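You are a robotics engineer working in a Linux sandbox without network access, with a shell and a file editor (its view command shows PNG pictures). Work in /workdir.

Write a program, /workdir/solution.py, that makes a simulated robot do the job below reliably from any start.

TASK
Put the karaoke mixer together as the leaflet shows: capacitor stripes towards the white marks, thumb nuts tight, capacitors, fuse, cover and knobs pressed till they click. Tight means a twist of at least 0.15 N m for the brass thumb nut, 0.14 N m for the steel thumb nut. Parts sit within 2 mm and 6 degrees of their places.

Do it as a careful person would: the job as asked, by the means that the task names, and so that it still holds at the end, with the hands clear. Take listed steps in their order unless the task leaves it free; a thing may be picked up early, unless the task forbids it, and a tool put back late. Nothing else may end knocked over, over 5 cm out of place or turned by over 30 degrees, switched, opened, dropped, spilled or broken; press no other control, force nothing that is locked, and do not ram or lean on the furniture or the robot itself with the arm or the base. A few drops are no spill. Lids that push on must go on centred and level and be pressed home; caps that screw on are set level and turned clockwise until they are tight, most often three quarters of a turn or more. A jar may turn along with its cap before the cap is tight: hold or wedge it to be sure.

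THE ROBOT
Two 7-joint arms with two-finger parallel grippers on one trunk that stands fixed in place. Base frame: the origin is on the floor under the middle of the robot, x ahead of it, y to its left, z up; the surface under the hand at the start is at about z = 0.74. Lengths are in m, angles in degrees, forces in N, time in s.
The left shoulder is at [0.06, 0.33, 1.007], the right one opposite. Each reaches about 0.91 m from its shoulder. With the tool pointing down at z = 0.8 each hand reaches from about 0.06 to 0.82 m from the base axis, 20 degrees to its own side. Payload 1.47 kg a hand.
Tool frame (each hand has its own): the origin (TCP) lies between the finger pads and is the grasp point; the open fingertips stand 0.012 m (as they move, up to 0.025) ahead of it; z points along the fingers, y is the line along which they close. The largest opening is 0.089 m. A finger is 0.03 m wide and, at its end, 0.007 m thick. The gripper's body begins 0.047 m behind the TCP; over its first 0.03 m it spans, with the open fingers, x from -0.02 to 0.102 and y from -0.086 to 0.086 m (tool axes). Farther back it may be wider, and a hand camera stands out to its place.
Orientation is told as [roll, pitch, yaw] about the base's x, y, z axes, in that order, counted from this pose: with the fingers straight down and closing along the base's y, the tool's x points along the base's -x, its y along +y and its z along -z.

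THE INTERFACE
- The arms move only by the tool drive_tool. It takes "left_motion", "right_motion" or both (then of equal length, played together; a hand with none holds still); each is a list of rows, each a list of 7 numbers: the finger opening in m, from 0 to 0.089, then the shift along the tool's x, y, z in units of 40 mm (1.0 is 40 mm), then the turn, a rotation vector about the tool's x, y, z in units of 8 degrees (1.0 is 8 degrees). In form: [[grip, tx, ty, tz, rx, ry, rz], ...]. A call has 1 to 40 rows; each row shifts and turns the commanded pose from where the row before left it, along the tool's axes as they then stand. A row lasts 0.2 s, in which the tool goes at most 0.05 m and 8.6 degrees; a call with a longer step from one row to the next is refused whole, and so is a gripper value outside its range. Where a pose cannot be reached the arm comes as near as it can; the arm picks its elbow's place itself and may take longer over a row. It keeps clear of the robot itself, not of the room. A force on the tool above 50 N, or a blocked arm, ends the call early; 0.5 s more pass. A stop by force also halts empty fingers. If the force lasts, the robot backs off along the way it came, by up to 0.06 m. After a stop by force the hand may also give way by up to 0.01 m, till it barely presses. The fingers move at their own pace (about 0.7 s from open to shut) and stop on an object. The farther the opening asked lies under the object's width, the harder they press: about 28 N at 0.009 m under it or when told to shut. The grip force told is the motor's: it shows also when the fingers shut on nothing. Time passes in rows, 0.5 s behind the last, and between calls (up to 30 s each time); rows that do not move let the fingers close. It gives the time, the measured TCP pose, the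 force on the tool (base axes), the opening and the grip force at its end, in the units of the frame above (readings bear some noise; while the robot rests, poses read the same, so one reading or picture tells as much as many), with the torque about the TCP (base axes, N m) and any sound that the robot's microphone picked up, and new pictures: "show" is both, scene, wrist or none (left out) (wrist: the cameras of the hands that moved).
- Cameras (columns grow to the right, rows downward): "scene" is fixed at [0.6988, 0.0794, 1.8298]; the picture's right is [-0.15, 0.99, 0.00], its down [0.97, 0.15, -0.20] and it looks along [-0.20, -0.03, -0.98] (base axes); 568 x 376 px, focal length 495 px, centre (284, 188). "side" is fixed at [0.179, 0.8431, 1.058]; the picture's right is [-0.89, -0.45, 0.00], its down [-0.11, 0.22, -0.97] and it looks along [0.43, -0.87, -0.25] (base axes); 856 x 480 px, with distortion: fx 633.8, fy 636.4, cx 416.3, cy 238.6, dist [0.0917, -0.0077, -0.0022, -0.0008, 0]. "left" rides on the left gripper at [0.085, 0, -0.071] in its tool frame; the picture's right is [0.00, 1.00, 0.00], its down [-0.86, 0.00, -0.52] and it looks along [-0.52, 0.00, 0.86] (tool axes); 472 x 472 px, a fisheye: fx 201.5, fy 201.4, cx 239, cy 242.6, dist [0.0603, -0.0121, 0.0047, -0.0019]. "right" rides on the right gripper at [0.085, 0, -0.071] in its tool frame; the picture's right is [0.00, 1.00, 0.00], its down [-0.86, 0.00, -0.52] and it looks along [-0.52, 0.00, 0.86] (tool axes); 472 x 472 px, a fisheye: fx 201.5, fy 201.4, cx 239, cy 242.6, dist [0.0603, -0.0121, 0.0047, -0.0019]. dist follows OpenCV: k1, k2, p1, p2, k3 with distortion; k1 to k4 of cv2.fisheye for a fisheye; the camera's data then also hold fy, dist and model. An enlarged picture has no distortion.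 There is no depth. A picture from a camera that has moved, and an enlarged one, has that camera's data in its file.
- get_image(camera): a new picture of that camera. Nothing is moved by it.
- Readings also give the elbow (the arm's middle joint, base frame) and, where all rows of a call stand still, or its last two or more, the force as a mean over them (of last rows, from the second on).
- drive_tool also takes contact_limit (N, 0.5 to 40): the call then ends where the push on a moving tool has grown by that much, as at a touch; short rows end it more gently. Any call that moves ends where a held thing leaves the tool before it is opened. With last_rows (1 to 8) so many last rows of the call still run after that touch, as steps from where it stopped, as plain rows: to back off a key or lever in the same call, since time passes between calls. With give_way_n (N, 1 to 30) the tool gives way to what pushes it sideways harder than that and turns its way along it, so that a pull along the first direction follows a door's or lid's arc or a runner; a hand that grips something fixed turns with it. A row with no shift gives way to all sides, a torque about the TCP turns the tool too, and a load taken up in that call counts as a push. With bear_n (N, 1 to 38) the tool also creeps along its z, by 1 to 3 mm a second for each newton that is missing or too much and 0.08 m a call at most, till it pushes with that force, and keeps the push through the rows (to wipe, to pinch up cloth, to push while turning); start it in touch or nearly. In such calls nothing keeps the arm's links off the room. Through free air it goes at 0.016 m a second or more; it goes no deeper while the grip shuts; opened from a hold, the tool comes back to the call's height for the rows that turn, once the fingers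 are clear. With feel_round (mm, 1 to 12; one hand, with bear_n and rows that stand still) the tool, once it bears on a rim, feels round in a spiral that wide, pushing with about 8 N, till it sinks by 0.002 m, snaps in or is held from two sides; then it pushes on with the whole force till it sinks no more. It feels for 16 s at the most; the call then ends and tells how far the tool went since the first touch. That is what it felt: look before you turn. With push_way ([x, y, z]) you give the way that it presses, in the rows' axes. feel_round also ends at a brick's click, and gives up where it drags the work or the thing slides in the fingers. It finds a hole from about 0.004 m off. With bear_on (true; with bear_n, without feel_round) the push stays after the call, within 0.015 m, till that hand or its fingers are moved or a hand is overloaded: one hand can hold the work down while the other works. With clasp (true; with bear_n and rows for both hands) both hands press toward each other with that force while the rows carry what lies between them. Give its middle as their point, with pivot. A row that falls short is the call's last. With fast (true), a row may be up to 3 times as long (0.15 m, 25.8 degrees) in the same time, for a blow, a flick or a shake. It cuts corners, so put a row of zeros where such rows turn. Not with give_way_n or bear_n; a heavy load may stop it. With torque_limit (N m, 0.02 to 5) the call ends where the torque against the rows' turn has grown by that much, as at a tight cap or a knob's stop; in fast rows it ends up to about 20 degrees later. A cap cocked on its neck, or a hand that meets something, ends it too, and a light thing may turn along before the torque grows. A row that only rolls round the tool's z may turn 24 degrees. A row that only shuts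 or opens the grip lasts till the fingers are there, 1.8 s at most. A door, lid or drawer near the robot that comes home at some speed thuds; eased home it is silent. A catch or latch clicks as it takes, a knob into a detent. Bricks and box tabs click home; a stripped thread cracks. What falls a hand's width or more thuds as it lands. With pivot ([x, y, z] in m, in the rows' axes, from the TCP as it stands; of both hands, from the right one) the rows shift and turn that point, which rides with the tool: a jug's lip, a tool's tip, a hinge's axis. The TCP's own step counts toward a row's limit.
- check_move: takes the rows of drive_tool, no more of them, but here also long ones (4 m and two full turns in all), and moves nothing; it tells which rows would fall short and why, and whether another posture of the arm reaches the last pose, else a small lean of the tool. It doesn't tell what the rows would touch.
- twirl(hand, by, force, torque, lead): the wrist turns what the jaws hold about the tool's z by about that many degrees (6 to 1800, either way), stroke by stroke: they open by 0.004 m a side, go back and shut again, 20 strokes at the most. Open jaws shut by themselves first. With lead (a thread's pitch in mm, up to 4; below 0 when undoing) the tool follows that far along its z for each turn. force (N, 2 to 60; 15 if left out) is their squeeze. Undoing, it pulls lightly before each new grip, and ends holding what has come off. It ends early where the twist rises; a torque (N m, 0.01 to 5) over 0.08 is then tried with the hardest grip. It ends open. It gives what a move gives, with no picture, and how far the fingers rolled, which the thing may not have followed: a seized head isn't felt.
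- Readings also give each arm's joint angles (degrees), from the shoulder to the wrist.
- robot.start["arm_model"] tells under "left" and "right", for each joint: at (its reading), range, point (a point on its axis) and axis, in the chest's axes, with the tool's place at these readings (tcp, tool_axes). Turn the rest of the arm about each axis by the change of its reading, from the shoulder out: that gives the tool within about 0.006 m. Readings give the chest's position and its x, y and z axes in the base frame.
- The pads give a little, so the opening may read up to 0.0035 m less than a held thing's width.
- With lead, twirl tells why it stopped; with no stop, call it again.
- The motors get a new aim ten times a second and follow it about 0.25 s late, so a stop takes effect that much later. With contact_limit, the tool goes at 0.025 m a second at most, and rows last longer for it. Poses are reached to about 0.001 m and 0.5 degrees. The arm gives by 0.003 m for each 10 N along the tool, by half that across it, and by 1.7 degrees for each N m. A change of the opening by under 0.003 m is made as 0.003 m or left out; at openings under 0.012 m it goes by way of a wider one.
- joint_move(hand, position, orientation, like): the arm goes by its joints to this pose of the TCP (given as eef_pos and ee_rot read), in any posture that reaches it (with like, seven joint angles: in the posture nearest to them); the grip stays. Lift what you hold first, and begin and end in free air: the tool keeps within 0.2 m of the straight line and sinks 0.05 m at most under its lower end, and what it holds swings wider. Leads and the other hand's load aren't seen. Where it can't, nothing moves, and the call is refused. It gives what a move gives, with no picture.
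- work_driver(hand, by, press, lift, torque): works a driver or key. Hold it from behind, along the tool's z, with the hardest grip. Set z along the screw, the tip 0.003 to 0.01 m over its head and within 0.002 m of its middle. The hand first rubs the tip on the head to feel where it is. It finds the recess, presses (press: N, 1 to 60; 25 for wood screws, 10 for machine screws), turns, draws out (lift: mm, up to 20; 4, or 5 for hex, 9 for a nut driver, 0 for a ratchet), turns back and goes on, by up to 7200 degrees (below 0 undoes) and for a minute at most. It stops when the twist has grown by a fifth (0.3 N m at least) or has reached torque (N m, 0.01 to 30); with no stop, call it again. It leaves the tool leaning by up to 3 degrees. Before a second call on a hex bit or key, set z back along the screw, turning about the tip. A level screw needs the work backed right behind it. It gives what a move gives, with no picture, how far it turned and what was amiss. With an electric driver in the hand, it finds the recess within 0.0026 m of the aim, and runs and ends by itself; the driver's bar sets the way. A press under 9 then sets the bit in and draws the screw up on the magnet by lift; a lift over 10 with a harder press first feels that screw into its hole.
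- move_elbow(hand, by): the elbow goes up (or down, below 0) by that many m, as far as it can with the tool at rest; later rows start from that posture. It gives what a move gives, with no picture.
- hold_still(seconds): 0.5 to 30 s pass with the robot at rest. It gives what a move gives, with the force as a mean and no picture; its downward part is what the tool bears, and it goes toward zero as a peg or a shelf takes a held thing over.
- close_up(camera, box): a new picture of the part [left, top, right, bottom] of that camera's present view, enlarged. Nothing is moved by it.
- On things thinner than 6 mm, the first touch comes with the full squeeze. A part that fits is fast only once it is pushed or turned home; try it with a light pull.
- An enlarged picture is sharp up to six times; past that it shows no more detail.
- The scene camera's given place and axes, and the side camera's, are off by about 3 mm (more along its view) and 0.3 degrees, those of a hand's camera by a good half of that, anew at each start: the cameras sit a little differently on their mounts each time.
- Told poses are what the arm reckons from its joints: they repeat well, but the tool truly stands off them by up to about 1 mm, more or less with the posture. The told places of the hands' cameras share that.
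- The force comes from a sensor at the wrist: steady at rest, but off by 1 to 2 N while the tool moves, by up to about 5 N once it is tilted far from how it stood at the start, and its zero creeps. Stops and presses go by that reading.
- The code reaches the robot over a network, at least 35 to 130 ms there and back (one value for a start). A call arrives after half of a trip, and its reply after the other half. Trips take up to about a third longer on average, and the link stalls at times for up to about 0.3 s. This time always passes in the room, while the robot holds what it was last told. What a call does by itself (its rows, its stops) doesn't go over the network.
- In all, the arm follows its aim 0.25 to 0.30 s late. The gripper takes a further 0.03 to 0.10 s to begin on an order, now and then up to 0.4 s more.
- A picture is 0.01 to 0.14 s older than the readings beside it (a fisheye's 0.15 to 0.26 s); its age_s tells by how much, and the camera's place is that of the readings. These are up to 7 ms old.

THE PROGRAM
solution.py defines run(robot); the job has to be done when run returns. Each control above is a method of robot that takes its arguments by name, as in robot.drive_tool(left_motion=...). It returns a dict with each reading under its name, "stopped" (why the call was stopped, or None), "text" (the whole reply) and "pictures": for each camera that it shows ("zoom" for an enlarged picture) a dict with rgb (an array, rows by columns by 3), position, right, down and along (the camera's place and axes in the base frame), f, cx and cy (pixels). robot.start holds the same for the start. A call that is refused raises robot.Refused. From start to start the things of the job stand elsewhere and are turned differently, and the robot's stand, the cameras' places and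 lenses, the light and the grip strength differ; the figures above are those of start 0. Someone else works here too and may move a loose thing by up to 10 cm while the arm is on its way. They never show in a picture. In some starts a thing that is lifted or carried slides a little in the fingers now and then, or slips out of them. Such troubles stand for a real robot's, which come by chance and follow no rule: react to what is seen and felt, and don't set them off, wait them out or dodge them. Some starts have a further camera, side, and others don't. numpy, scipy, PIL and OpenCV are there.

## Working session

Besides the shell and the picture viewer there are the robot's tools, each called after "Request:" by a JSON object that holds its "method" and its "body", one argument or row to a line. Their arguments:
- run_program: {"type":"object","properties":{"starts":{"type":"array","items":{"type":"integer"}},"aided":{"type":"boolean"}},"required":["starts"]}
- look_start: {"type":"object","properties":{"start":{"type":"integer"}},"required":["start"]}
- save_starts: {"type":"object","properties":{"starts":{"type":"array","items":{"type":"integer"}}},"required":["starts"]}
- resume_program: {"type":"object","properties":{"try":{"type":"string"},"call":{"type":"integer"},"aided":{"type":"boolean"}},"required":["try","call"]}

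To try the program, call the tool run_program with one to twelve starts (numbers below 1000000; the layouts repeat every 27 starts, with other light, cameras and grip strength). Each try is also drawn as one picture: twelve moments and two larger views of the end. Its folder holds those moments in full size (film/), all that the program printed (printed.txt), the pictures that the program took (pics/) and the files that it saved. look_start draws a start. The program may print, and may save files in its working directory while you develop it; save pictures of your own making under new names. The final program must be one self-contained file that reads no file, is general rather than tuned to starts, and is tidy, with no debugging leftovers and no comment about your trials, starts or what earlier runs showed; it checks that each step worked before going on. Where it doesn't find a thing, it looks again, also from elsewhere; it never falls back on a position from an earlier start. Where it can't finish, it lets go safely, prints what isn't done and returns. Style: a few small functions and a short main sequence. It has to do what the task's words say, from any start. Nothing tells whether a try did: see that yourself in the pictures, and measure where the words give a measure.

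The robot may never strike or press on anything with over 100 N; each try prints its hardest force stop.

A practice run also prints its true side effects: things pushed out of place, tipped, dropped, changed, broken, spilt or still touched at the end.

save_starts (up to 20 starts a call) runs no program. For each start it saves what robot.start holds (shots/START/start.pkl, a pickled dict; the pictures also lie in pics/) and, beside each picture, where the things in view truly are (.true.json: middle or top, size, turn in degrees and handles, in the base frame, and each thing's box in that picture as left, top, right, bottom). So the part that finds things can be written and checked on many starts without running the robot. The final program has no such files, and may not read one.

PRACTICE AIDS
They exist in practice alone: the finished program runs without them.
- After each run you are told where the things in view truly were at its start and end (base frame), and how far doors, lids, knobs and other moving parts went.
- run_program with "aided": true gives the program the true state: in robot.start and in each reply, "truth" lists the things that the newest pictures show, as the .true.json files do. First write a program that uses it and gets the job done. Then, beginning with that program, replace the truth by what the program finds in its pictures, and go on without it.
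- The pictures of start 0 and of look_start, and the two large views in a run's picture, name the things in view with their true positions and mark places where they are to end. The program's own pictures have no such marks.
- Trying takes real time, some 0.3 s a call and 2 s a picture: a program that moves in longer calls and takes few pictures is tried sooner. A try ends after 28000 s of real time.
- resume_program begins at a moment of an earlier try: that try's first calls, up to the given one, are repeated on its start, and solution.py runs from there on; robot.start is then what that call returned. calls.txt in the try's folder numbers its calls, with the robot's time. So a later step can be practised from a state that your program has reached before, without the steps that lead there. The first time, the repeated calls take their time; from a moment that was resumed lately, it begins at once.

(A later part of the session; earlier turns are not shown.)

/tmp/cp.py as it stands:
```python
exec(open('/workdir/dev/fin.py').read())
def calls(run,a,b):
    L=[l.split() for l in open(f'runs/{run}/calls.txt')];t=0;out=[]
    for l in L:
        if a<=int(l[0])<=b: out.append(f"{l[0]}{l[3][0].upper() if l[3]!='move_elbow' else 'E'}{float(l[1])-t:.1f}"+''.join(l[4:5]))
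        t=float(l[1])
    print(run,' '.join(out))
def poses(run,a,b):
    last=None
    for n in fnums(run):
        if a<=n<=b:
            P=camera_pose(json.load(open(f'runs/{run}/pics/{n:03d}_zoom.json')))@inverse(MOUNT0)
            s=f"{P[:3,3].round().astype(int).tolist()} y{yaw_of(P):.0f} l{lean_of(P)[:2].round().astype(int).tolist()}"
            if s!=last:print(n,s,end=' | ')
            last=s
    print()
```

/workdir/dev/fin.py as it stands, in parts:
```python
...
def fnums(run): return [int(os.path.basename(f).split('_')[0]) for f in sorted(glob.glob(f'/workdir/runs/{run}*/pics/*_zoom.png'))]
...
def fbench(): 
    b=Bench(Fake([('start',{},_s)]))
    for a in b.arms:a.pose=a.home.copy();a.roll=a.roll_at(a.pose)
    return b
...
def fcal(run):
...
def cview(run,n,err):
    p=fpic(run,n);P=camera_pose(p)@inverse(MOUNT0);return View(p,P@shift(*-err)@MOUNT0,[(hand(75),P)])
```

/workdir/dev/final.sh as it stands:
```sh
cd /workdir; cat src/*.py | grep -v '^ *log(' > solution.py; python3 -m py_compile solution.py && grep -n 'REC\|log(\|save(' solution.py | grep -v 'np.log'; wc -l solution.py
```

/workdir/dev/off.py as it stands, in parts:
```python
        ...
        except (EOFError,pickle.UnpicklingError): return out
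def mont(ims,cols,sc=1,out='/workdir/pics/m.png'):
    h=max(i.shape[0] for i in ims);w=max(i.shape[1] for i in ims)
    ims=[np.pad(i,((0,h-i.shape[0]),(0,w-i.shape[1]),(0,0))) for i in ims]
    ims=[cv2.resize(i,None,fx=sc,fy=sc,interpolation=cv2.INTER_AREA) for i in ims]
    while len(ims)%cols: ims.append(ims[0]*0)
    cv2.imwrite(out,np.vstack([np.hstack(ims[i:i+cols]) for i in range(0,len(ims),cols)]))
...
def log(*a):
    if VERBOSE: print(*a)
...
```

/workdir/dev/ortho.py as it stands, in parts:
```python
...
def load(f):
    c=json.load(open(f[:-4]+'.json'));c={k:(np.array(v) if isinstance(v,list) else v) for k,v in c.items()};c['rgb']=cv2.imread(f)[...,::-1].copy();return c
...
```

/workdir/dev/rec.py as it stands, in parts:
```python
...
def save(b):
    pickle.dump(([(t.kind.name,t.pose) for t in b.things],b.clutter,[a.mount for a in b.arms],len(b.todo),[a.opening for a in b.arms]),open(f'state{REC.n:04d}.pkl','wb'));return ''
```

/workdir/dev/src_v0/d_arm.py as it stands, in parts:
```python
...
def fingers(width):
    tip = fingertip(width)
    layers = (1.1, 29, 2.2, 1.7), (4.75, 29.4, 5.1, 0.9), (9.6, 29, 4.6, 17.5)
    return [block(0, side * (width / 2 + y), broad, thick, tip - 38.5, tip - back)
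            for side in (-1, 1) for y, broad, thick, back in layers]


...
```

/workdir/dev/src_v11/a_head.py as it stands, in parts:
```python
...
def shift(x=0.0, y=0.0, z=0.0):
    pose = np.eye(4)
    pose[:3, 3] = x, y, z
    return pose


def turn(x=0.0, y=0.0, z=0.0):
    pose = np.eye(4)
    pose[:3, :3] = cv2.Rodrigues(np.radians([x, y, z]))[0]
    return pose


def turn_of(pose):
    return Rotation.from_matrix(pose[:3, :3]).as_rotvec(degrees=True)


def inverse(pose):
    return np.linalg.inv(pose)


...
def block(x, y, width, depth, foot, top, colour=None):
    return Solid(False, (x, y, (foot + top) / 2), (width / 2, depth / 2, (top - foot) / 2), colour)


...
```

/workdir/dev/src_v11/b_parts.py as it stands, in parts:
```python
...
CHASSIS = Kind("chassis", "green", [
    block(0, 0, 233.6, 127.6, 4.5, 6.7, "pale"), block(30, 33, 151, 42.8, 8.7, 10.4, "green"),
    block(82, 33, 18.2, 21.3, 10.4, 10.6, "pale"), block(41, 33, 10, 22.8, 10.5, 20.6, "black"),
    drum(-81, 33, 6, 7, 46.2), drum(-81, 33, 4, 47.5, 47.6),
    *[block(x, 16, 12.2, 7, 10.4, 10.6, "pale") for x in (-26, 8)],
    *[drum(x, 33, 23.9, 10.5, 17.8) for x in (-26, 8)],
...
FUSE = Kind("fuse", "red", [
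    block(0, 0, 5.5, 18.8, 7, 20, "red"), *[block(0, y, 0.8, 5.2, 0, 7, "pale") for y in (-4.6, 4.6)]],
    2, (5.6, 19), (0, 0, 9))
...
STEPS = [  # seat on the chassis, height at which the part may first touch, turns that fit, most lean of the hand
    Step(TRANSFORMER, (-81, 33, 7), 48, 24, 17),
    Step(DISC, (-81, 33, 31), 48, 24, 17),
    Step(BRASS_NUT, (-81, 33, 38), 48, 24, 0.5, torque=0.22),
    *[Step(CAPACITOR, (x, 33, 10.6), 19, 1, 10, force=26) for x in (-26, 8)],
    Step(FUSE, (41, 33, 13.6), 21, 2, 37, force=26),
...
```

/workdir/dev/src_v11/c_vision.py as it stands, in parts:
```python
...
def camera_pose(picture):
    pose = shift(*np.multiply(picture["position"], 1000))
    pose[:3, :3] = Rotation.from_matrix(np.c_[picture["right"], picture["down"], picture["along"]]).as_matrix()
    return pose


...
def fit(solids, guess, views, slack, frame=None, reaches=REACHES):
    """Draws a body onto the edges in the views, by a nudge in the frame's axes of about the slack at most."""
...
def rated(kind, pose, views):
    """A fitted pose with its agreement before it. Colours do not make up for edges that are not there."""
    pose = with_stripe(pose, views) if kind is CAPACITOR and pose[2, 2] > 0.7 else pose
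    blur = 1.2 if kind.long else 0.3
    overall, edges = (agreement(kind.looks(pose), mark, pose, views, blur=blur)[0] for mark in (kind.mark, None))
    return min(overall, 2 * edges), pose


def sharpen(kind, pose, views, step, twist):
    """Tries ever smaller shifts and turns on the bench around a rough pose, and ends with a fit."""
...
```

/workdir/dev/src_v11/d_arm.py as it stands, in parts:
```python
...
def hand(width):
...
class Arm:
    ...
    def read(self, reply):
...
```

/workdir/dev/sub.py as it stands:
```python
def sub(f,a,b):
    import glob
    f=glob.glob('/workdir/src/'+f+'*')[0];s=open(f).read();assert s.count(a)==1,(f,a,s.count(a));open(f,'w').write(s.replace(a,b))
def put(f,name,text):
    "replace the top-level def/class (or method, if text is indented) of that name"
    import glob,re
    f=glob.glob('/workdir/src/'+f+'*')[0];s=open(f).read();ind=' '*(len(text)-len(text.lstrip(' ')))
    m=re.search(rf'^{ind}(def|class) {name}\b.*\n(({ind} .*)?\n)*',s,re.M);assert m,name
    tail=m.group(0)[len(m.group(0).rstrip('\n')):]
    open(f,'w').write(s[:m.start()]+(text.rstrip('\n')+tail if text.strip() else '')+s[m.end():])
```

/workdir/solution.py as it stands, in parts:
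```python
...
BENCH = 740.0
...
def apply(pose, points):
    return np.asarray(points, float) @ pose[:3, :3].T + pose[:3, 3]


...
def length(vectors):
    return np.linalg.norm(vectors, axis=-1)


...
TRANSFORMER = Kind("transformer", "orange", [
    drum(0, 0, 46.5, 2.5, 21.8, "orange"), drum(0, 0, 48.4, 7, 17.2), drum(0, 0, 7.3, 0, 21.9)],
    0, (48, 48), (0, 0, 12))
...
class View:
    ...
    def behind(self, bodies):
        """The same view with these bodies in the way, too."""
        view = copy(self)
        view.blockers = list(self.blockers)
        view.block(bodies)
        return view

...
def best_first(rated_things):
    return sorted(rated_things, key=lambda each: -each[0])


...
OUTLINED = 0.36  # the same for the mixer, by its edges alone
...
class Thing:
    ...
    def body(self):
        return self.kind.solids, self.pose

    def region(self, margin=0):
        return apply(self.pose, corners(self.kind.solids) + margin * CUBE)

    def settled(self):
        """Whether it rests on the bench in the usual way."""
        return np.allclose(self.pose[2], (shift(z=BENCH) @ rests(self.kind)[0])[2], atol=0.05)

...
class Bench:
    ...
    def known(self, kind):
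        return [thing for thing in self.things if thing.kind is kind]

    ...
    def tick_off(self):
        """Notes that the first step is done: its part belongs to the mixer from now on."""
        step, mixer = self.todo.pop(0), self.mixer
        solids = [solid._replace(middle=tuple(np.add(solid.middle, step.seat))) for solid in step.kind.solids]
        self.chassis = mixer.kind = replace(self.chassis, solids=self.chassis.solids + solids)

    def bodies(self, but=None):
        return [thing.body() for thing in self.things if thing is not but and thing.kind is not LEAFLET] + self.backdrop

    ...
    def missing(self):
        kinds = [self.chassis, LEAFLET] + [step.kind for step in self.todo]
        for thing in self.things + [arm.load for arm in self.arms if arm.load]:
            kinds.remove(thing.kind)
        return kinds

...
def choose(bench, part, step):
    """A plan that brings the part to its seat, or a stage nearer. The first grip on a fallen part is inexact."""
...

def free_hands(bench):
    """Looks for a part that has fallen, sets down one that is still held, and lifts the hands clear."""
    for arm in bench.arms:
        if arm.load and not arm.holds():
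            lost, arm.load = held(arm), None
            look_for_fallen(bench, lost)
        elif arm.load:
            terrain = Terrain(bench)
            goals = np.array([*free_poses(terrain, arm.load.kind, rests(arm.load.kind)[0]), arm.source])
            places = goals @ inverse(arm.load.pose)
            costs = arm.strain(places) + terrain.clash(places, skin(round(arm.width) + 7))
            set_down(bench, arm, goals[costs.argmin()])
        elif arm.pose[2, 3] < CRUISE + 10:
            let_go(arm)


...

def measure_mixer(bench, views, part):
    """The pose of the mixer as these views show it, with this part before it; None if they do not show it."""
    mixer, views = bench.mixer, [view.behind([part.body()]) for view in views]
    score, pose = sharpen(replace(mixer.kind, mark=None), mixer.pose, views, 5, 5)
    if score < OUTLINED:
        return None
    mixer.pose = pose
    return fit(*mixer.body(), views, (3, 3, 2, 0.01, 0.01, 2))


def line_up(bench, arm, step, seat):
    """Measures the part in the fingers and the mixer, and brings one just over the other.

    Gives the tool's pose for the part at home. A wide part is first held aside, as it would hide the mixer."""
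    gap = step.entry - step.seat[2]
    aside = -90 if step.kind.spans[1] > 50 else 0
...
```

```bash
cd /workdir && cat src/c_vision.py; cat dev/fin.py
```

```text
# ---------------------------------------------------------------- seeing

HUES = {"red": 357, "orange": 22, "tan": 33, "brass": 45, "green": 135, "cyan": 205, "blue": 228}
REACHES = (2, 1.5, 1, 1, 0.7, 0.5)
NONE = np.zeros((1, 3))


def camera_pose(picture):
    pose = shift(*np.multiply(picture["position"], 1000))
    pose[:3, :3] = Rotation.from_matrix(np.c_[picture["right"], picture["down"], picture["along"]]).as_matrix()
    return pose


def sample(image, pixels):
    return cv2.remap(image, pixels, None, cv2.INTER_LINEAR, borderMode=cv2.BORDER_REPLICATE)


class View:
    """An enlarged picture, the camera's pose and the bodies (solids, pose) that may block its sight."""

    def __init__(self, picture, pose, blockers):
        self.rgb = cv2.GaussianBlur(picture["rgb"].astype(np.float32), (0, 0), 0.8)
        self.pose, self.eye, self.focal = pose, pose[:3, 3], picture["f"]
        self.matrix = pose[:3, :3] @ [[self.focal, 0, 0], [0, self.focal, 0], [picture["cx"], picture["cy"], 1]]
        self.blockers, self.maps = [], {}
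        self.block(blockers)

    def block(self, bodies):
        for solids, pose in bodies:
            pixels = self.project(apply(pose, corners(solids)))
            self.blockers.append((pixels.min(0), pixels.max(0), (solids, pose)))

    def behind(self, bodies):
        """The same view with these bodies in the way, too."""
        view = copy(self)
        view.blockers = list(self.blockers)
        view.block(bodies)
        return view

    def project(self, points, shifts=0 * UP):
        points, shifts = np.float32((points - self.eye) @ self.matrix), np.float32(shifts @ self.matrix)
        x, y, depth = (points[..., axis] + shifts[..., axis] for axis in range(3))
        depth = np.maximum(depth, np.float32(1))
        return np.stack([x / depth, y / depth], -1)

    def rays(self, pixels):
        return np.c_[pixels, np.ones(len(pixels))] @ inverse(self.matrix)

    def pixel_size(self, point):
        return max((point - self.eye) @ self.pose[:3, 2], 50) / self.focal

    def frames(self, pixels):
        """Whether the region of these pixels reaches into the picture."""
        pixels = pixels.reshape(-1, 2)
        return (pixels.max(0) > 0).all() and (pixels.min(0) < self.rgb.shape[1::-1]).all()

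    def inside(self, pixels):
        (rows, columns, _), x, y = self.rgb.shape, pixels[..., 0], pixels[..., 1]
        return (x > 3) & (x < columns - 4) & (y > 3) & (y < rows - 4)

    def unblocked(self, points):
        pixels = self.project(points)
        low, high = pixels.min(0, initial=np.inf), pixels.max(0, initial=-np.inf)
        bodies = [body for start, end, body in self.blockers if (start < high).all() and (end > low).all()]
        return in_sight(bodies, self.eye, points)

    def shows(self, points):
        return self.inside(self.project(points)) & self.unblocked(points)

    def likeness(self, colour):
        """How much each pixel has that colour, 0 to 1, with the grey bench taken as white."""
        if colour not in self.maps:
            pixels = self.rgb[::5, ::5].reshape(-1, 3) + 1
            greyness = pixels.min(1) / pixels.max(1)
            greys = pixels[greyness >= min(0.65, np.quantile(greyness, 0.7))]
            white = np.median(greys[greys[:, 1] >= 0.6 * np.quantile(greys[:, 1], 0.9)], 0)
            hue, saturation, value = cv2.split(cv2.cvtColor(self.rgb / white, cv2.COLOR_RGB2HSV))
            vivid, black = np.clip((saturation - 0.12) / 0.25, 0, 1), np.clip((0.8 - value) / 0.4, 0, 1)
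            self.maps.update(black=black, pale=(1 - vivid) * np.clip((value - 0.4) / 0.3, 0, 1))
            for name, middle in HUES.items():
                self.maps[name] = vivid * (value > 0.12) * np.clip((abs(abs(hue - middle) - 180) - 162) / 9, 0, 1)
            self.maps["navy"] = np.maximum(0.8 * black, self.maps["blue"])
        return self.maps[colour]

    def edge_map(self, blur):
        """For each pixel, the doubled angle across the edge there, as a vector that is long for plain edges."""
        if blur not in self.maps and blur > 1:
            self.maps[blur] = np.clip(cv2.GaussianBlur(self.edge_map(1), (0, 0), 0.5 * blur) * blur ** 0.6, -1, 1)
        elif blur not in self.maps:
            right, down = cv2.Sobel(self.rgb, -1, 1, 0) / 8, cv2.Sobel(self.rgb, -1, 0, 1) / 8
            products = right ** 2 - down ** 2, 2 * right * down, right ** 2 + down ** 2
            cos, sin, strength = (sum(cv2.split(each)) for each in products)
            strength = cv2.dilate(strength, np.ones((3, 3)))[..., None]
            self.maps[blur] = cv2.merge([cos, sin]) / (strength + 2 * np.sqrt(strength) + 1)
        return self.maps[blur]

    def darkness(self, rim, shifts, reach):
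        """How much darker the picture is just inside these points of a rim than just outside, for each shift."""
        pixels, grey = self.project(rim, shifts[:, None]), np.sqrt(self.rgb[..., 1])
        spokes = pixels - pixels.mean(1, keepdims=True)
        spokes *= 2 * reach / self.pixel_size(rim[0]) / length(spokes)[..., None]
        return ((sample(grey, pixels + spokes) - sample(grey, pixels - spokes)) * self.inside(pixels)).mean(1)

    def surface(self, solids, pose):
        """Points that a body shows to this view, and some beside it, by the colour to expect."""
        middle, size, angle = cv2.minAreaRect(self.project(apply(pose, corners(solids))))
        box = cv2.boxPoints((middle, tuple(np.add(size, 0.25 * min(size))), angle))
        spread = np.outer(np.arange(150 + 20 * len(solids)), (0.7548777, 0.5698403)) % 1
        rays = self.rays(box[0] + spread @ (box[[1, 3]] - box[0])) * self.pixel_size(pose[:3, 3]) * self.focal
        enter = entries(solids, apply(inverse(pose), self.eye), apply(inverse(pose), self.eye + rays))
        hit = np.isfinite(enter.min(0))
        colours = np.where(hit, np.array([solid.colour or "" for solid in solids])[enter.argmin(0)], "other")
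        points = self.eye + rays * np.where(hit, enter.min(0), 1)[:, None]
        return {colour: points[colours == colour] for colour in set(colours) - {""}}

    def edges(self, solids, pose):
        """The edge points of a body that this view shows, and the edges' directions, in the body's frame."""
        points, ways = outline(solids, apply(inverse(pose), self.eye), np.clip(max(solids[0].half) / 20, 0.6, 2))
        shown = self.shows(apply(pose, points))
        return points[shown], ways[shown]

    def nearest_edges(self, points, ways, reach):
        """For each edge point: the direction across it, how far off the picture's edge is, and how plain."""
        across = np.cross(points - self.eye, ways)
        across /= length(across)[:, None] + 1e-9
        pixel = self.pixel_size(points.mean(0))
        reach = max(reach, 2 * pixel)
        offsets = np.arange(-reach - pixel, reach + 1.1 * pixel, pixel / 2)
        lines = points[:, None] + offsets[:, None] * across[:, None]
        profile = sum(sample(self.rgb, self.project(lines, k * pixel * ways[:, None])) for k in (-1.5, 0, 1.5)) / 3
        slope = length(profile[:, 2:] - profile[:, :-2])
        before, here, after = slope[:, :-2], slope[:, 1:-1], slope[:, 2:]
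        peaks = here * ((here > before) & (here >= after))
        best = np.arange(len(points)), (peaks * np.exp(-(offsets[2:-2] / reach) ** 2)).argmax(1)
        between = np.clip((after - before)[best] / (abs(2 * here - before - after)[best] + 1e-6), -1, 1)
        return across, offsets[2:-2][best[1]] + between * pixel / 4, np.clip((peaks[best] - 2) / 8, 0, 1)

    def pulls(self, pose, edges, reach, frame):
        """Weighted equations (last column: the right side) for a nudge in this frame that brings the edges home."""
        points = apply(pose, edges[0])
        across, gap, plain = self.nearest_edges(points, edges[1] @ pose[:3, :3].T, reach)
        pixel = self.pixel_size(points.mean(0))
        weight = np.sqrt(plain / (1 + (gap / max(0.4 * reach, 0.6 * pixel)) ** 2)) / (0.3 + pixel)
        lever = np.radians(np.cross(points - frame[:3, 3], across))
        return weight[:, None] * np.column_stack([across @ frame[:3, :3], lever @ frame[:3, :3], gap])


def fit(solids, guess, views, slack, frame=None, reaches=REACHES):
    """Draws a body onto the edges in the views, by a nudge in the frame's axes of about the slack at most."""
    frame = shift(*guess[:3, 3]) if frame is None else frame
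    outlines = [(view, view.edges(solids, guess)) for view in views]
    pose, moved, stiffness = guess, np.zeros(6), 1 / np.maximum(slack, 0.001)
    for reach in reaches:
        pulls = [view.pulls(pose, edges, reach, frame) for view, edges in outlines if len(edges[0])]
        equations = np.vstack([*pulls, np.c_[np.diag(stiffness), -moved * stiffness]])
        moved += np.linalg.lstsq(equations[:, :-1], equations[:, -1], rcond=None)[0]
        pose = frame @ nudge(moved) @ inverse(frame) @ guess
    return pose


def agreement(solids, mark, pose, views, shifts=NONE, blur=0.3):
    """How well a body's edges and colours agree with the views, 0 to 1, for each shift of its pose.

    Without a colour to mark it only the edges count, and a fair number of them will do for the whole."""
    sums, counts, wholes = defaultdict(float), defaultdict(float), defaultdict(float)
    for view in views:
        if not view.frames(view.project(apply(pose, corners(solids)), shifts[:, None])):
            continue
        points, ways = outline(solids, apply(inverse(pose), view.eye), max(blur, max(solids[0].half) / 25, 1.2))
        points, ways = apply(pose, points), ways @ pose[:3, :3].T
        along = 2 * np.radians(bearing((view.project(points, ways) - view.project(points)).T))
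        edge_map = view.edge_map(2 ** round(np.log2(np.clip(blur / view.pixel_size(pose[:3, 3]), 1, 16))))
        for name, points in {"edges": points, **(view.surface(solids, pose) if mark else {})}.items():
            pixels = view.project(points, shifts[:, None])
            if name == "edges":
                found = sample(edge_map, pixels)
                found = -found[..., 0] * np.cos(along) - found[..., 1] * np.sin(along)
            elif name == "other":
                found = 1 - sample(view.likeness(mark), pixels)
            else:
                found = sample(view.likeness(name), pixels)
            shown = view.inside(pixels) & view.unblocked(points)
            sums[name] += (found * shown).sum(1)
            counts[name] += shown.sum(1)
            wholes[name] = max(wholes[name], len(points)) if mark else 120
    means = {name: sums[name] / np.maximum(counts[name], 0.6 * wholes[name]) for name in sums}
    edges = means.pop("edges", np.zeros(len(shifts)))
    marked = means.pop(mark, edges)
    return (2 * edges + marked + sum(means.values()) / max(len(means), 1)) / 4 if mark else edges


def best_of(kind, pose, views, shifts, blur, turns=NONE, pivot=UP):
    """The best (agreement, pose) among these shifts and these turns about the pivot."""
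    poses = [shift(*pivot) @ turn(*by) @ shift(*-pivot) @ pose for by in turns]
    scores = np.array([agreement(kind.looks(each), kind.mark, each, views, shifts, blur) for each in poses])
    best, place = np.unravel_index(scores.argmax(), scores.shape)
    return scores.max(), shift(*shifts[place]) @ poses[best]


def best_first(rated_things):
    return sorted(rated_things, key=lambda each: -each[0])


def symmetry(kind, pose):
    return kind.symmetry if abs(pose[2, 2]) > 0.7 else 1


def on_bright_top(pose, view):
    """The pose of a standing capacitor, shifted so that its top lies on the bright disc in this view."""
    top = CAPACITOR.solids[1]
    for step in (0.7, 0.15):
        shifts, rim = lattice(5, step), apply(pose, rims(top, 0.7)[:, :3])
        pose = shift(*shifts[view.darkness(rim, shifts, 0.1 + step / 2).argmin()]) @ pose
    return fit([top], pose, [view], (2, 2, 2, 0, 0, 0), reaches=REACHES[3:])


def with_stripe(pose, views):
    """The pose of a standing capacitor, turned so that its -y points at the white wedge on its top.

    The light patch on the rim tells roughly where that is; the wedge's sides tell exactly."""
    angles = np.radians(np.arange(360))
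    circle = np.c_[np.sin(angles), -np.cos(angles), 0 * angles]
    patch, sides = np.zeros((2, 360))
    for view in views:
        rings = apply(on_bright_top(pose, view), [radius * circle + 32 * UP for radius in (5, 5.5, 6, 7.8, 8.2, 8.6)])
        light = np.sqrt(sample(view.rgb, view.project(rings)))
        if view.shows(rings[4]).all():
            patch += correlate1d(light[3:].min(2).mean(0), np.repeat([-1, 1, -1], [26, 51, 26]), mode="wrap")
        if view.shows(rings[0]).all():
            sides += length(correlate1d(light, np.arange(-3, 4), axis=1, mode="wrap")).sum(0)
    yaws = patch.argmax() + np.array(sorted(range(-24, 25), key=abs))
    return pose @ turn(z=yaws[(np.roll(sides, 25) * np.roll(sides, -25))[yaws % 360].argmax()])


def rated(kind, pose, views):
    """A fitted pose with its agreement before it. Colours do not make up for edges that are not there."""
    pose = with_stripe(pose, views) if kind is CAPACITOR and pose[2, 2] > 0.7 else pose
    blur = 1.2 if kind.long else 0.3
    overall, edges = (agreement(kind.looks(pose), mark, pose, views, blur=blur)[0] for mark in (kind.mark, None))
    return min(overall, 2 * edges), pose


def sharpen(kind, pose, views, step, twist):
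    """Tries ever smaller shifts and turns on the bench around a rough pose, and ends with a fit."""
    turns = np.outer(range(-2, 3), UP) if symmetry(kind, pose) else NONE
    while step > 1.3:
        step, twist, middle = step / 2.5, twist / 2.5, apply(pose, kind.solids[0].middle)
        pose = best_of(kind, pose, views, grid(5 * step, step), step, twist * turns, middle)[1]
    return rated(kind, fit(kind.solids, pose, views, (3, 3, 0, 0, 0, 5 if turns.any() else 0)), views)


def tumble(kind, pose, views):
    """Like sharpen, for a thing that may lie higher, lower or aslant. It takes views from several sides."""
    size = max(kind.solids[0].half)
    for step in np.geomspace(2 + size / 20, 0.7, 7):
        for axis in pose[:3, :3 if kind.symmetry else 2].T:
            turns, middle = np.outer(range(-2, 3), axis) * step * 80 / (size + 10), apply(pose, kind.solids[0].middle)
            pose = best_of(kind, pose, views, lattice(2, step), step, turns, middle)[1]
    return rated(kind, fit(kind.solids, pose, views, (2, 2, 2, 3, 3, 3)), views)


def slide(kind, guess, views, frame, slack, reaches=REACHES[2:]):
    """The (agreement, pose) of a thing that is most likely near the guess, but may be off along its slackest axis."""
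    shifts = np.outer(np.arange(-10, 10, 0.5), frame[:3, np.argmax(slack)])
    rough = best_of(kind, guess, views, shifts, 0.6)[1]
    close, far = (rated(kind, fit(kind.solids, start, views, slack, frame, reaches), views) for start in (guess, rough))
    return far if far[0] > close[0] + 0.03 else close


def sightings(mark, height, views):
    """Places at that height where a patch of this solid's size and colour shows, plainest first."""
    found = []
    for view in views:
        size = min(mark.half[:2]) * view.focal / (view.eye[2] - height)
        likeness = view.likeness(mark.colour)
        patch = cv2.stackBlur(likeness, (int(2.5 * size) | 1,) * 2) - cv2.blur(likeness, (int(6 * size) | 1,) * 2)
        rows, columns = np.nonzero((patch > 0.08) & (patch == cv2.dilate(patch, np.ones((int(3 * size) | 1,) * 2))))
        rays = view.rays(np.c_[columns, rows])
        places = view.eye + rays * (height - view.eye[2]) / rays[:, 2:]
        shown = view.shows(places) & (length(places - view.eye) < 600)
        found += zip(patch[rows, columns][shown], places[shown])
    places = np.zeros((0, 3))
    for _, place in best_first(found):
        if (length(places - place) > max(mark.half[:2])).all():
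            places = np.vstack([places, place])
    return places


def landmark(kind, rest):
    """The solid to look out for: the marked one if that faces up, else the body, or the shadow of a pale body."""
    if rest[2, 2] > 0.1:
        return next(solid for solid in kind.solids if solid.colour == kind.mark)
    body = kind.solids[0]
    return body._replace(middle=corners(kind.solids).mean(0), colour="black" if body.colour == "pale" else body.colour)


def search(kind, rest, floor, views, vacant):
    """Where a thing may be that rests in this way on a floor at this height: (agreement, pose), best first."""
    mark = landmark(kind, rest)
    middle, step = apply(rest, mark.middle), max(1.5, min(mark.half[:2]) / 4, max(mark.half) / 14)
    shifts = grid(0.8 * max(mark.half) + 2 * step, step)
    yaws = np.arange(0, 360 / symmetry(kind, rest), 12) if symmetry(kind, rest) else [0]
    yaws = np.arange(-24, 25, 4) if kind is LEAFLET else yaws
    places = [place for place in sightings(mark, floor + middle[2], views) if vacant(*place[:2], floor)]
    sketch = replace(kind, solids=kind.solids[:8])
    rough = [best_of(sketch, shift(*place - middle) @ rest, views, shifts, step, np.outer(some, UP), place)
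             for place in places[:150 // len(yaws)] for some in np.array_split(yaws, 1 + len(yaws) // 6)]
    rough = best_first(each for each in rough if vacant(*each[1][:2, 3], floor))
    return best_first(sharpen(kind, pose, views, step, 12) for score, pose in rough[:12] if score > 0.7 * rough[0][0])
exec(open('/workdir/dev/off.py').read())
import json
def fpic(run,n):
    d=glob.glob(f'/workdir/runs/{run}*')[0];p=json.load(open(f'{d}/pics/{n:03d}_zoom.json'));p['rgb']=cv2.imread(f'{d}/pics/{n:03d}_zoom.png')[...,::-1];return p
def fnums(run): return [int(os.path.basename(f).split('_')[0]) for f in sorted(glob.glob(f'/workdir/runs/{run}*/pics/*_zoom.png'))]
def fview(run,n):
    p=fpic(run,n);C=camera_pose(p);M=inverse(np.array(MOUNT0));return View(p,C,[(hand(88.8),C@M)])
_s=pickle.load(open('/workdir/shots/0/start.pkl','rb'));MOUNT0=Arm(Fake([('start',{},_s)]),'left').mount
def fbench(): 
    b=Bench(Fake([('start',{},_s)]))
    for a in b.arms:a.pose=a.home.copy();a.roll=a.roll_at(a.pose)
    return b
def fim(run,n):
    im=bgr(fpic(run,n)['rgb']);cv2.putText(im,f'{n}',(2,16),0,.6,(0,255,255),1);return im
def fsurvey(bench,views):
    views=[v.behind(bench.bodies()) for v in views]
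    bench.find([bench.chassis], views)
    if bench.things and not bench.backdrop:
        bench.find([FACE_PLATE, COVER], views)
        bench.find([LEAFLET], views)
    if bench.backdrop:
        bench.find([FACE_PLATE, COVER, BOARD, TRANSFORMER], views)
        bench.find(set(bench.missing()) - {STEEL_NUT}, views)
        bench.find([STEEL_NUT], views)
        bench.find_clutter(views)
    return views
def fcal(run):
    N=fnums(run);out=[]
    for k,name in enumerate(('left','right')):
        d=glob.glob(f'/workdir/runs/{run}*')[0]
        sights=[(tip,View(fpic(run,n),MOUNT0,[])) for n,tip in zip(N[4*k:4*k+4],[TIP*(1,-1,1),TIP]*2)];error=0*UP
        for step in (1, 0.5, 0.25, 0.1):
            shifts = error + lattice(10, step)
            error = shifts[sum(view.darkness(tip, shifts, step) for tip, view in sights).argmax()]
        out.append(error)
    return out
def cview(run,n,err):
    p=fpic(run,n);P=camera_pose(p)@inverse(MOUNT0);return View(p,P@shift(*-err)@MOUNT0,[(hand(75),P)])
```

```bash
cd /workdir && timeout 60 python3 - <<'E'
exec(open('/tmp/cp.py').read())
run='044_start373'
poses(run,330,700)
errs=fcal(run);print(errs)
kind=CHASSIS
for step in STEPS[:5]:
    kind=replace(kind,solids=kind.solids+[s._replace(middle=tuple(np.add(s.middle,step.seat))) for s in step.kind.solids])
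M=shift(683,48,740)@turn(z=-90)
N=[n for n in fnums(run) if n>300]
P=lambda n:camera_pose(json.load(open(f'runs/{run}/pics/{n:03d}_zoom.json')))@inverse(MOUNT0)
L=[n for n in N if P(n)[0,3]>700 and P(n)[2,3]<815 and abs(P(n)[1,3])<60 and n+1 in N]
for n in L[:12]:
    out=[]
    for e in errs:
        views=[cview(run,k,e) for k in (n,n+1)]
        for v in views: v.blockers=[];v.block([(hand(5),P(n)),(FUSE.solids,M@shift(41,33,29))])
        s,p=sharpen(replace(kind,mark=None),M,views,5,5);out.append((round(float(s),2),(p-M)[:2,3].round(1).tolist()))
    print(n,out)
from PIL import Image
ns=[303,304,L[-1],L[-1]+1]
m=Image.new('RGB',(450*4,450))
for i,n in enumerate(ns): m.paste(Image.open(f'runs/{run}/pics/{n:03d}_zoom.png').resize((450,450)),(450*i,0))
m.save('pics/m.png')
E
```

```text
333 [716, -13, 802] y90 l[26, 0] | 340 [640, 184, 1060] y90 l[-15, 0] | 350 [678, -273, 820] y-120 l[55, -32] | 356 [678, -272, 763] y-121 l[55, -32] | 360 [715, -13, 802] y91 l[26, 0] | 367 [640, 184, 1060] y90 l[-15, 0] | 378 [678, -272, 820] y-120 l[55, -32] | 383 [680, -272, 762] y-120 l[55, -32] | 387 [716, -12, 801] y90 l[26, 0] | 394 [641, 184, 1060] y90 l[-15, 0] | 405 [679, -271, 820] y-120 l[55, -32] | 410 [679, -270, 762] y-120 l[55, -32] | 414 [716, -13, 800] y90 l[26, 0] | 420 [641, 184, 1059] y90 l[-15, 0] | 431 [694, -278, 820] y-90 l[64, 0] | 436 [695, -277, 762] y-90 l[64, 0] | 440 [717, -12, 801] y91 l[26, 0] | 447 [641, 184, 1060] y90 l[-15, 0] | 458 [695, -277, 820] y-90 l[64, 0] | 463 [696, -275, 762] y-89 l[64, 1] | 467 [716, -12, 800] y90 l[26, 0] | 474 [640, 184, 1059] y90 l[-15, 0] | 485 [679, -273, 821] y-120 l[56, -32] | 490 [679, -273, 763] y-120 l[56, -31] | 495 [717, -12, 802] y91 l[26, 0] | 502 [640, 184, 1060] y90 l[-15, 0] | 513 [678, -273, 820] y-120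 l[55, -32] | 518 [679, -272, 762] y-120 l[56, -31] | 522 [715, -12, 801] y90 l[26, 0] | 529 [640, 183, 1060] y90 l[-15, 0] | 540 [678, -273, 820] y-120 l[55, -32] | 545 [679, -272, 762] y-121 l[55, -32] | 549 [716, -12, 800] y91 l[26, 0] | 556 [640, 185, 1060] y90 l[-15, 0] | 557 [640, 184, 1060] y90 l[-15, 0] | 567 [679, -272, 821] y-120 l[55, -32] | 573 [679, -271, 762] y-120 l[55, -32] | 578 [717, -12, 801] y90 l[26, 0] | 586 [640, 184, 1060] y90 l[-15, 0] | 597 [678, -274, 821] y-120 l[55, -32] | 602 [678, -272, 762] y-120 l[55, -32] | 607 [716, -12, 801] y91 l[26, 0] | 615 [640, 184, 1060] y90 l[-15, 0] | 
[array([ 1.2 ,  1.75, -2.4 ]), array([ 0. ,  0. , -0.3])]
303 [(0.32, [6.8, -5.0]), (0.34, [0.1, -6.0])]
333 [(0.3, [6.5, -5.1]), (0.32, [0.1, -5.4])]
360 [(0.3, [2.7, -5.0]), (0.33, [0.2, -5.7])]
387 [(0.32, [2.5, -4.8]), (0.33, [-2.8, -6.4])]
414 [(0.32, [-1.0, -4.9]), (0.34, [0.1, -5.1])]
440 [(0.32, [2.6, -5.0]), (0.35, [0.3, -5.8])]
467 [(0.33, [-1.6, -5.4]), (0.32, [-2.7, -5.6])]
495 [(0.32, [2.7, -4.9]), (0.34, [0.3, -5.6])]
522 [(0.32, [2.5, -4.3]), (0.34, [0.0, -7.2])]
549 [(0.32, [1.1, -5.1]), (0.34, [0.2, -5.7])]
578 [(0.33, [-1.1, -4.9]), (0.35, [0.2, -5.8])]
607 [(0.31, [2.5, -5.1]), (0.33, [0.1, -5.4])]
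```

View /workdir/pics/m.png

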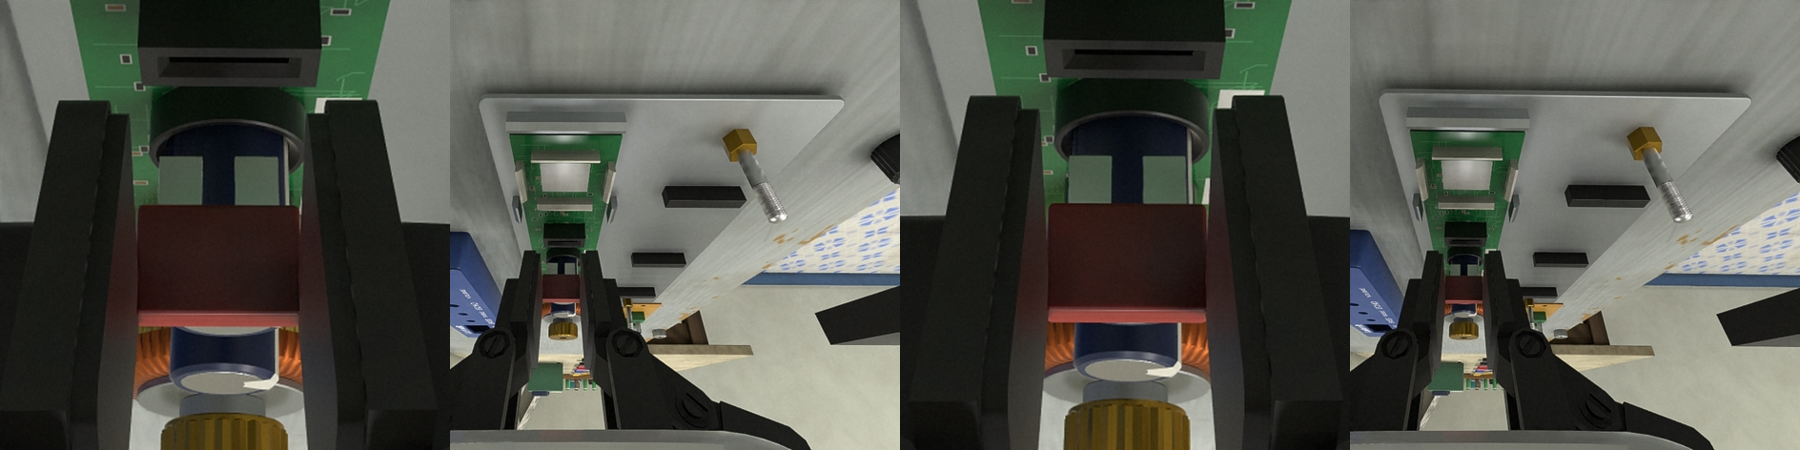

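```bash
cd /workdir && timeout 50 python3 - <<'E'
exec(open('/tmp/cp.py').read())
run='044_start373'
e=np.array([0,0,-.3])
kind=CHASSIS
for step in STEPS[:5]:
    kind=replace(kind,solids=kind.solids+[s._replace(middle=tuple(np.add(s.middle,step.seat))) for s in step.kind.solids])
M=shift(683,48,740)@turn(z=-90);K=replace(kind,mark=None)
P=lambda n:camera_pose(json.load(open(f'runs/{run}/pics/{n:03d}_zoom.json')))@inverse(MOUNT0)
f=lambda s,p:(round(float(s),2),(p-M)[:3,3].round(1).tolist(),round(float(turn_of(p@inverse(M))[2]),1))
for n in (303,333,440,607):
    views=[cview(run,k,e) for k in (n,n+1)]
    for v in views: v.blockers=[];v.block([(hand(18),P(n)),(FUSE.solids,M@shift(41,33,29))])
    print(n)
    for dz in (0,-3,-1.5,1.5,3):
        s,p=sharpen(K,shift(z=dz)@M,views,5,5);q=fit(K.solids,p,views,(3,3,2,.01,.01,2))
        print('  ',dz,f(s,p),f(*rated(K,q,views)))
    print('   direct',f(*rated(K,fit(K.solids,M,views,(3,3,2,.01,.01,2)),views)))
E
```

```text
303
   0 (0.3, [-0.8, -6.0, -0.0], 0.8) (0.3, [-1.0, -5.1, -0.7], 1.0)
   -3 (0.5, [-0.2, -2.8, -3.0], -0.2) (0.57, [-0.6, -0.4, -4.1], -0.1)
   -1.5 (0.38, [-1.3, -5.9, -1.5], -0.2) (0.47, [-0.9, -3.9, -3.0], -0.3)
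   1.5 (0.25, [-0.7, -6.3, 1.5], -0.9) (0.26, [-0.6, -5.5, 0.8], -0.9)
   3 (0.22, [-3.2, -6.8, 3.0], 2.9) (0.21, [-3.5, -6.5, 3.0], 3.0)
   direct (0.22, [-0.3, -0.4, -0.0], 0.0)
333
   0 (0.32, [0.0, -7.9, -0.0], 0.7) (0.35, [0.0, -6.8, -0.8], 0.4)
   -3 (0.51, [-0.5, -1.4, -3.0], 0.0) (0.58, [-0.8, -0.5, -4.0], 0.1)
   -1.5 (0.38, [-1.3, -6.2, -1.5], -0.2) (0.46, [-0.9, -4.4, -2.9], -0.3)
   1.5 (0.28, [-0.1, -7.7, 1.5], 0.8) (0.3, [-0.2, -6.9, 1.0], 0.7)
   3 (0.23, [2.8, -11.0, 3.0], -2.8) (0.25, [2.6, -10.3, 2.5], -2.9)
   direct (0.23, [-0.5, -0.2, -0.1], 0.1)
440
   0 (0.32, [-0.1, -6.0, 0.0], 0.8) (0.34, [-0.2, -5.2, -0.7], 0.6)
   -3 (0.48, [-0.4, -1.6, -3.0], 0.0) (0.57, [-0.8, -0.4, -4.2], 0.1)
   -1.5 (0.37, [-1.4, -6.1, -1.5], -0.0) (0.46, [-1.1, -4.4, -2.9], -0.1)
   1.5 (0.28, [-0.0, -7.7, 1.5], 0.7) (0.3, [-0.1, -6.9, 0.9], 0.7)
   3 (0.22, [2.9, -11.1, 3.0], -2.9) (0.23, [2.7, -10.4, 2.4], -2.9)
   direct (0.22, [-0.4, -0.4, -0.1], -0.0)
607
   0 (0.32, [-0.1, -7.5, -0.0], 0.7) (0.36, [-0.1, -6.1, -1.0], 0.5)
   -3 (0.51, [-0.4, -1.4, -3.0], -0.0) (0.58, [-0.8, -0.5, -4.0], 0.1)
   -1.5 (0.38, [-0.2, -4.3, -1.5], 0.0) (0.58, [-0.8, -0.7, -3.9], 0.0)
   1.5 (0.29, [-0.1, -7.4, 1.5], 0.7) (0.3, [-0.2, -6.9, 1.0], 0.7)
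   3 (0.23, [2.5, -11.2, 3.0], -2.1) (0.24, [2.6, -10.4, 2.4], -2.4)
   direct (0.22, [-0.3, -0.5, 0.2], 0.0)
```

```bash
cd /workdir && python3 - <<'E'
exec(open('dev/sub.py').read())
put('h_','measure_mixer','''def measure_mixer(bench, views, part):
    """The pose of the mixer as these views show it, with this part before it; None if they do not show it."""
    def match(height):
        return sharpen(replace(mixer.kind, mark=None), shift(z=height) @ mixer.pose, views, 5, 5)

    mixer, views = bench.mixer, [view.behind([part.body()]) for view in views]
    score, pose = match(0)
    if score < mixer.kind.sure:  # in a flat view a small error in height spoils the match
        score, pose = best_first([(score, pose), match(-3), match(3)])[0]
    log("mixer", round(score, 2), (pose - mixer.pose)[:3, 3], turn_of(pose @ inverse(mixer.pose))[2].round(1))
    if score < OUTLINED:
        return None
    mixer.pose = shift(z=BENCH - pose[2, 3]) @ pose
    return fit(mixer.kind.solids, pose, views, (3, 3, 2, 0.01, 0.01, 2))
''')
sub('h_','''def free_hands(bench):''','''def look_for_lost(bench, lost):
    """Looks for a part that has left the fingers. One that was lost over its seat may have dropped into it."""
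    look_for_fallen(bench, lost)
    if lost.kind in bench.missing() and bench.known(bench.chassis):
        way = apply(bench.mixer.pose, bench.todo[0].seat) - lost.pose[:3, 3]
        if length(way[:2]) < 20:
            bench.things.append(Thing(lost.kind, shift(*way) @ lost.pose, lost))


def free_hands(bench):''')
sub('h_','''            look_for_fallen(bench, lost)
        elif''','''            look_for_lost(bench, lost)
        elif''')
E
sh dev/final.sh; awk 'length>120' solution.py; cp solution.py dev/final_v12.py; head -5 dev/off.py | cut -c1-200; timeout 50 python3 - <<'E'
exec(open('/tmp/cp.py').read())
P=lambda run,n:camera_pose(json.load(open(f'runs/{run}/pics/{n:03d}_zoom.json')))@inverse(MOUNT0)
run='044_start373';b=fbench();M=shift(683,48,740)@turn(z=-90);b.things=[Thing(CHASSIS,M)]
for _ in range(5): b.tick_off()
views=[cview(run,k,np.array([0,0,-.3])) for k in (303,304)]
for v in views: v.blockers=[];v.block([(hand(18),P(run,303))])
print((measure_mixer(b,views,Thing(FUSE,M@shift(41,33,29)))-M)[:3,3],b.mixer.settled())
run='044_start305';b=fbench();M=shift(623,37.5,740)@turn(z=-91);b.things=[Thing(CHASSIS,M)]
e=fcal(run)[0];views=[cview(run,k,e) for k in (91,94,98)];b.ground=list(b.mixer.region()[:,:2])
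for v in views: v.block(b.bodies())
look_for_fallen=lambda b,t:b.fallen.add(t.kind)
look_for_lost(b,Thing(TRANSFORMER,M@shift(-81,33,56)));t=b.things[-1];print(t.kind.name,t.pose[:3,3])
for v in views:
    s,p=sharpen(t.kind,t.pose,[v],3,5);print(round(float(s),2),(p-t.pose)[:3,3])
b.ground+= [np.array(p) for p in ((500,-400),(500,400),(800,400),(800,-400))]
pl=choose(b,t,b.todo[0]);print(pl.cost,pl.direct,pl.arm.name)
E
cmp solution.py dev/final_v12.py
```

```text
1543 solution.py
import pickle,glob,sys,time
def src():
    return ''.join(open(f).read() for f in sorted(glob.glob('/workdir/src/*.py')))
exec(src())
np.set_printoptions(precision=2,suppress=True,linewidth=170)
[-0.6  -0.42 -4.09] True
transformer [657.41 117.91 747.  ]
0.72 [ 0.4   0.68 -0.  ]
0.71 [1.49 0.66 0.  ]
0.79 [ 1.04  1.35 -0.  ]
0.8406703106737939 False left
```

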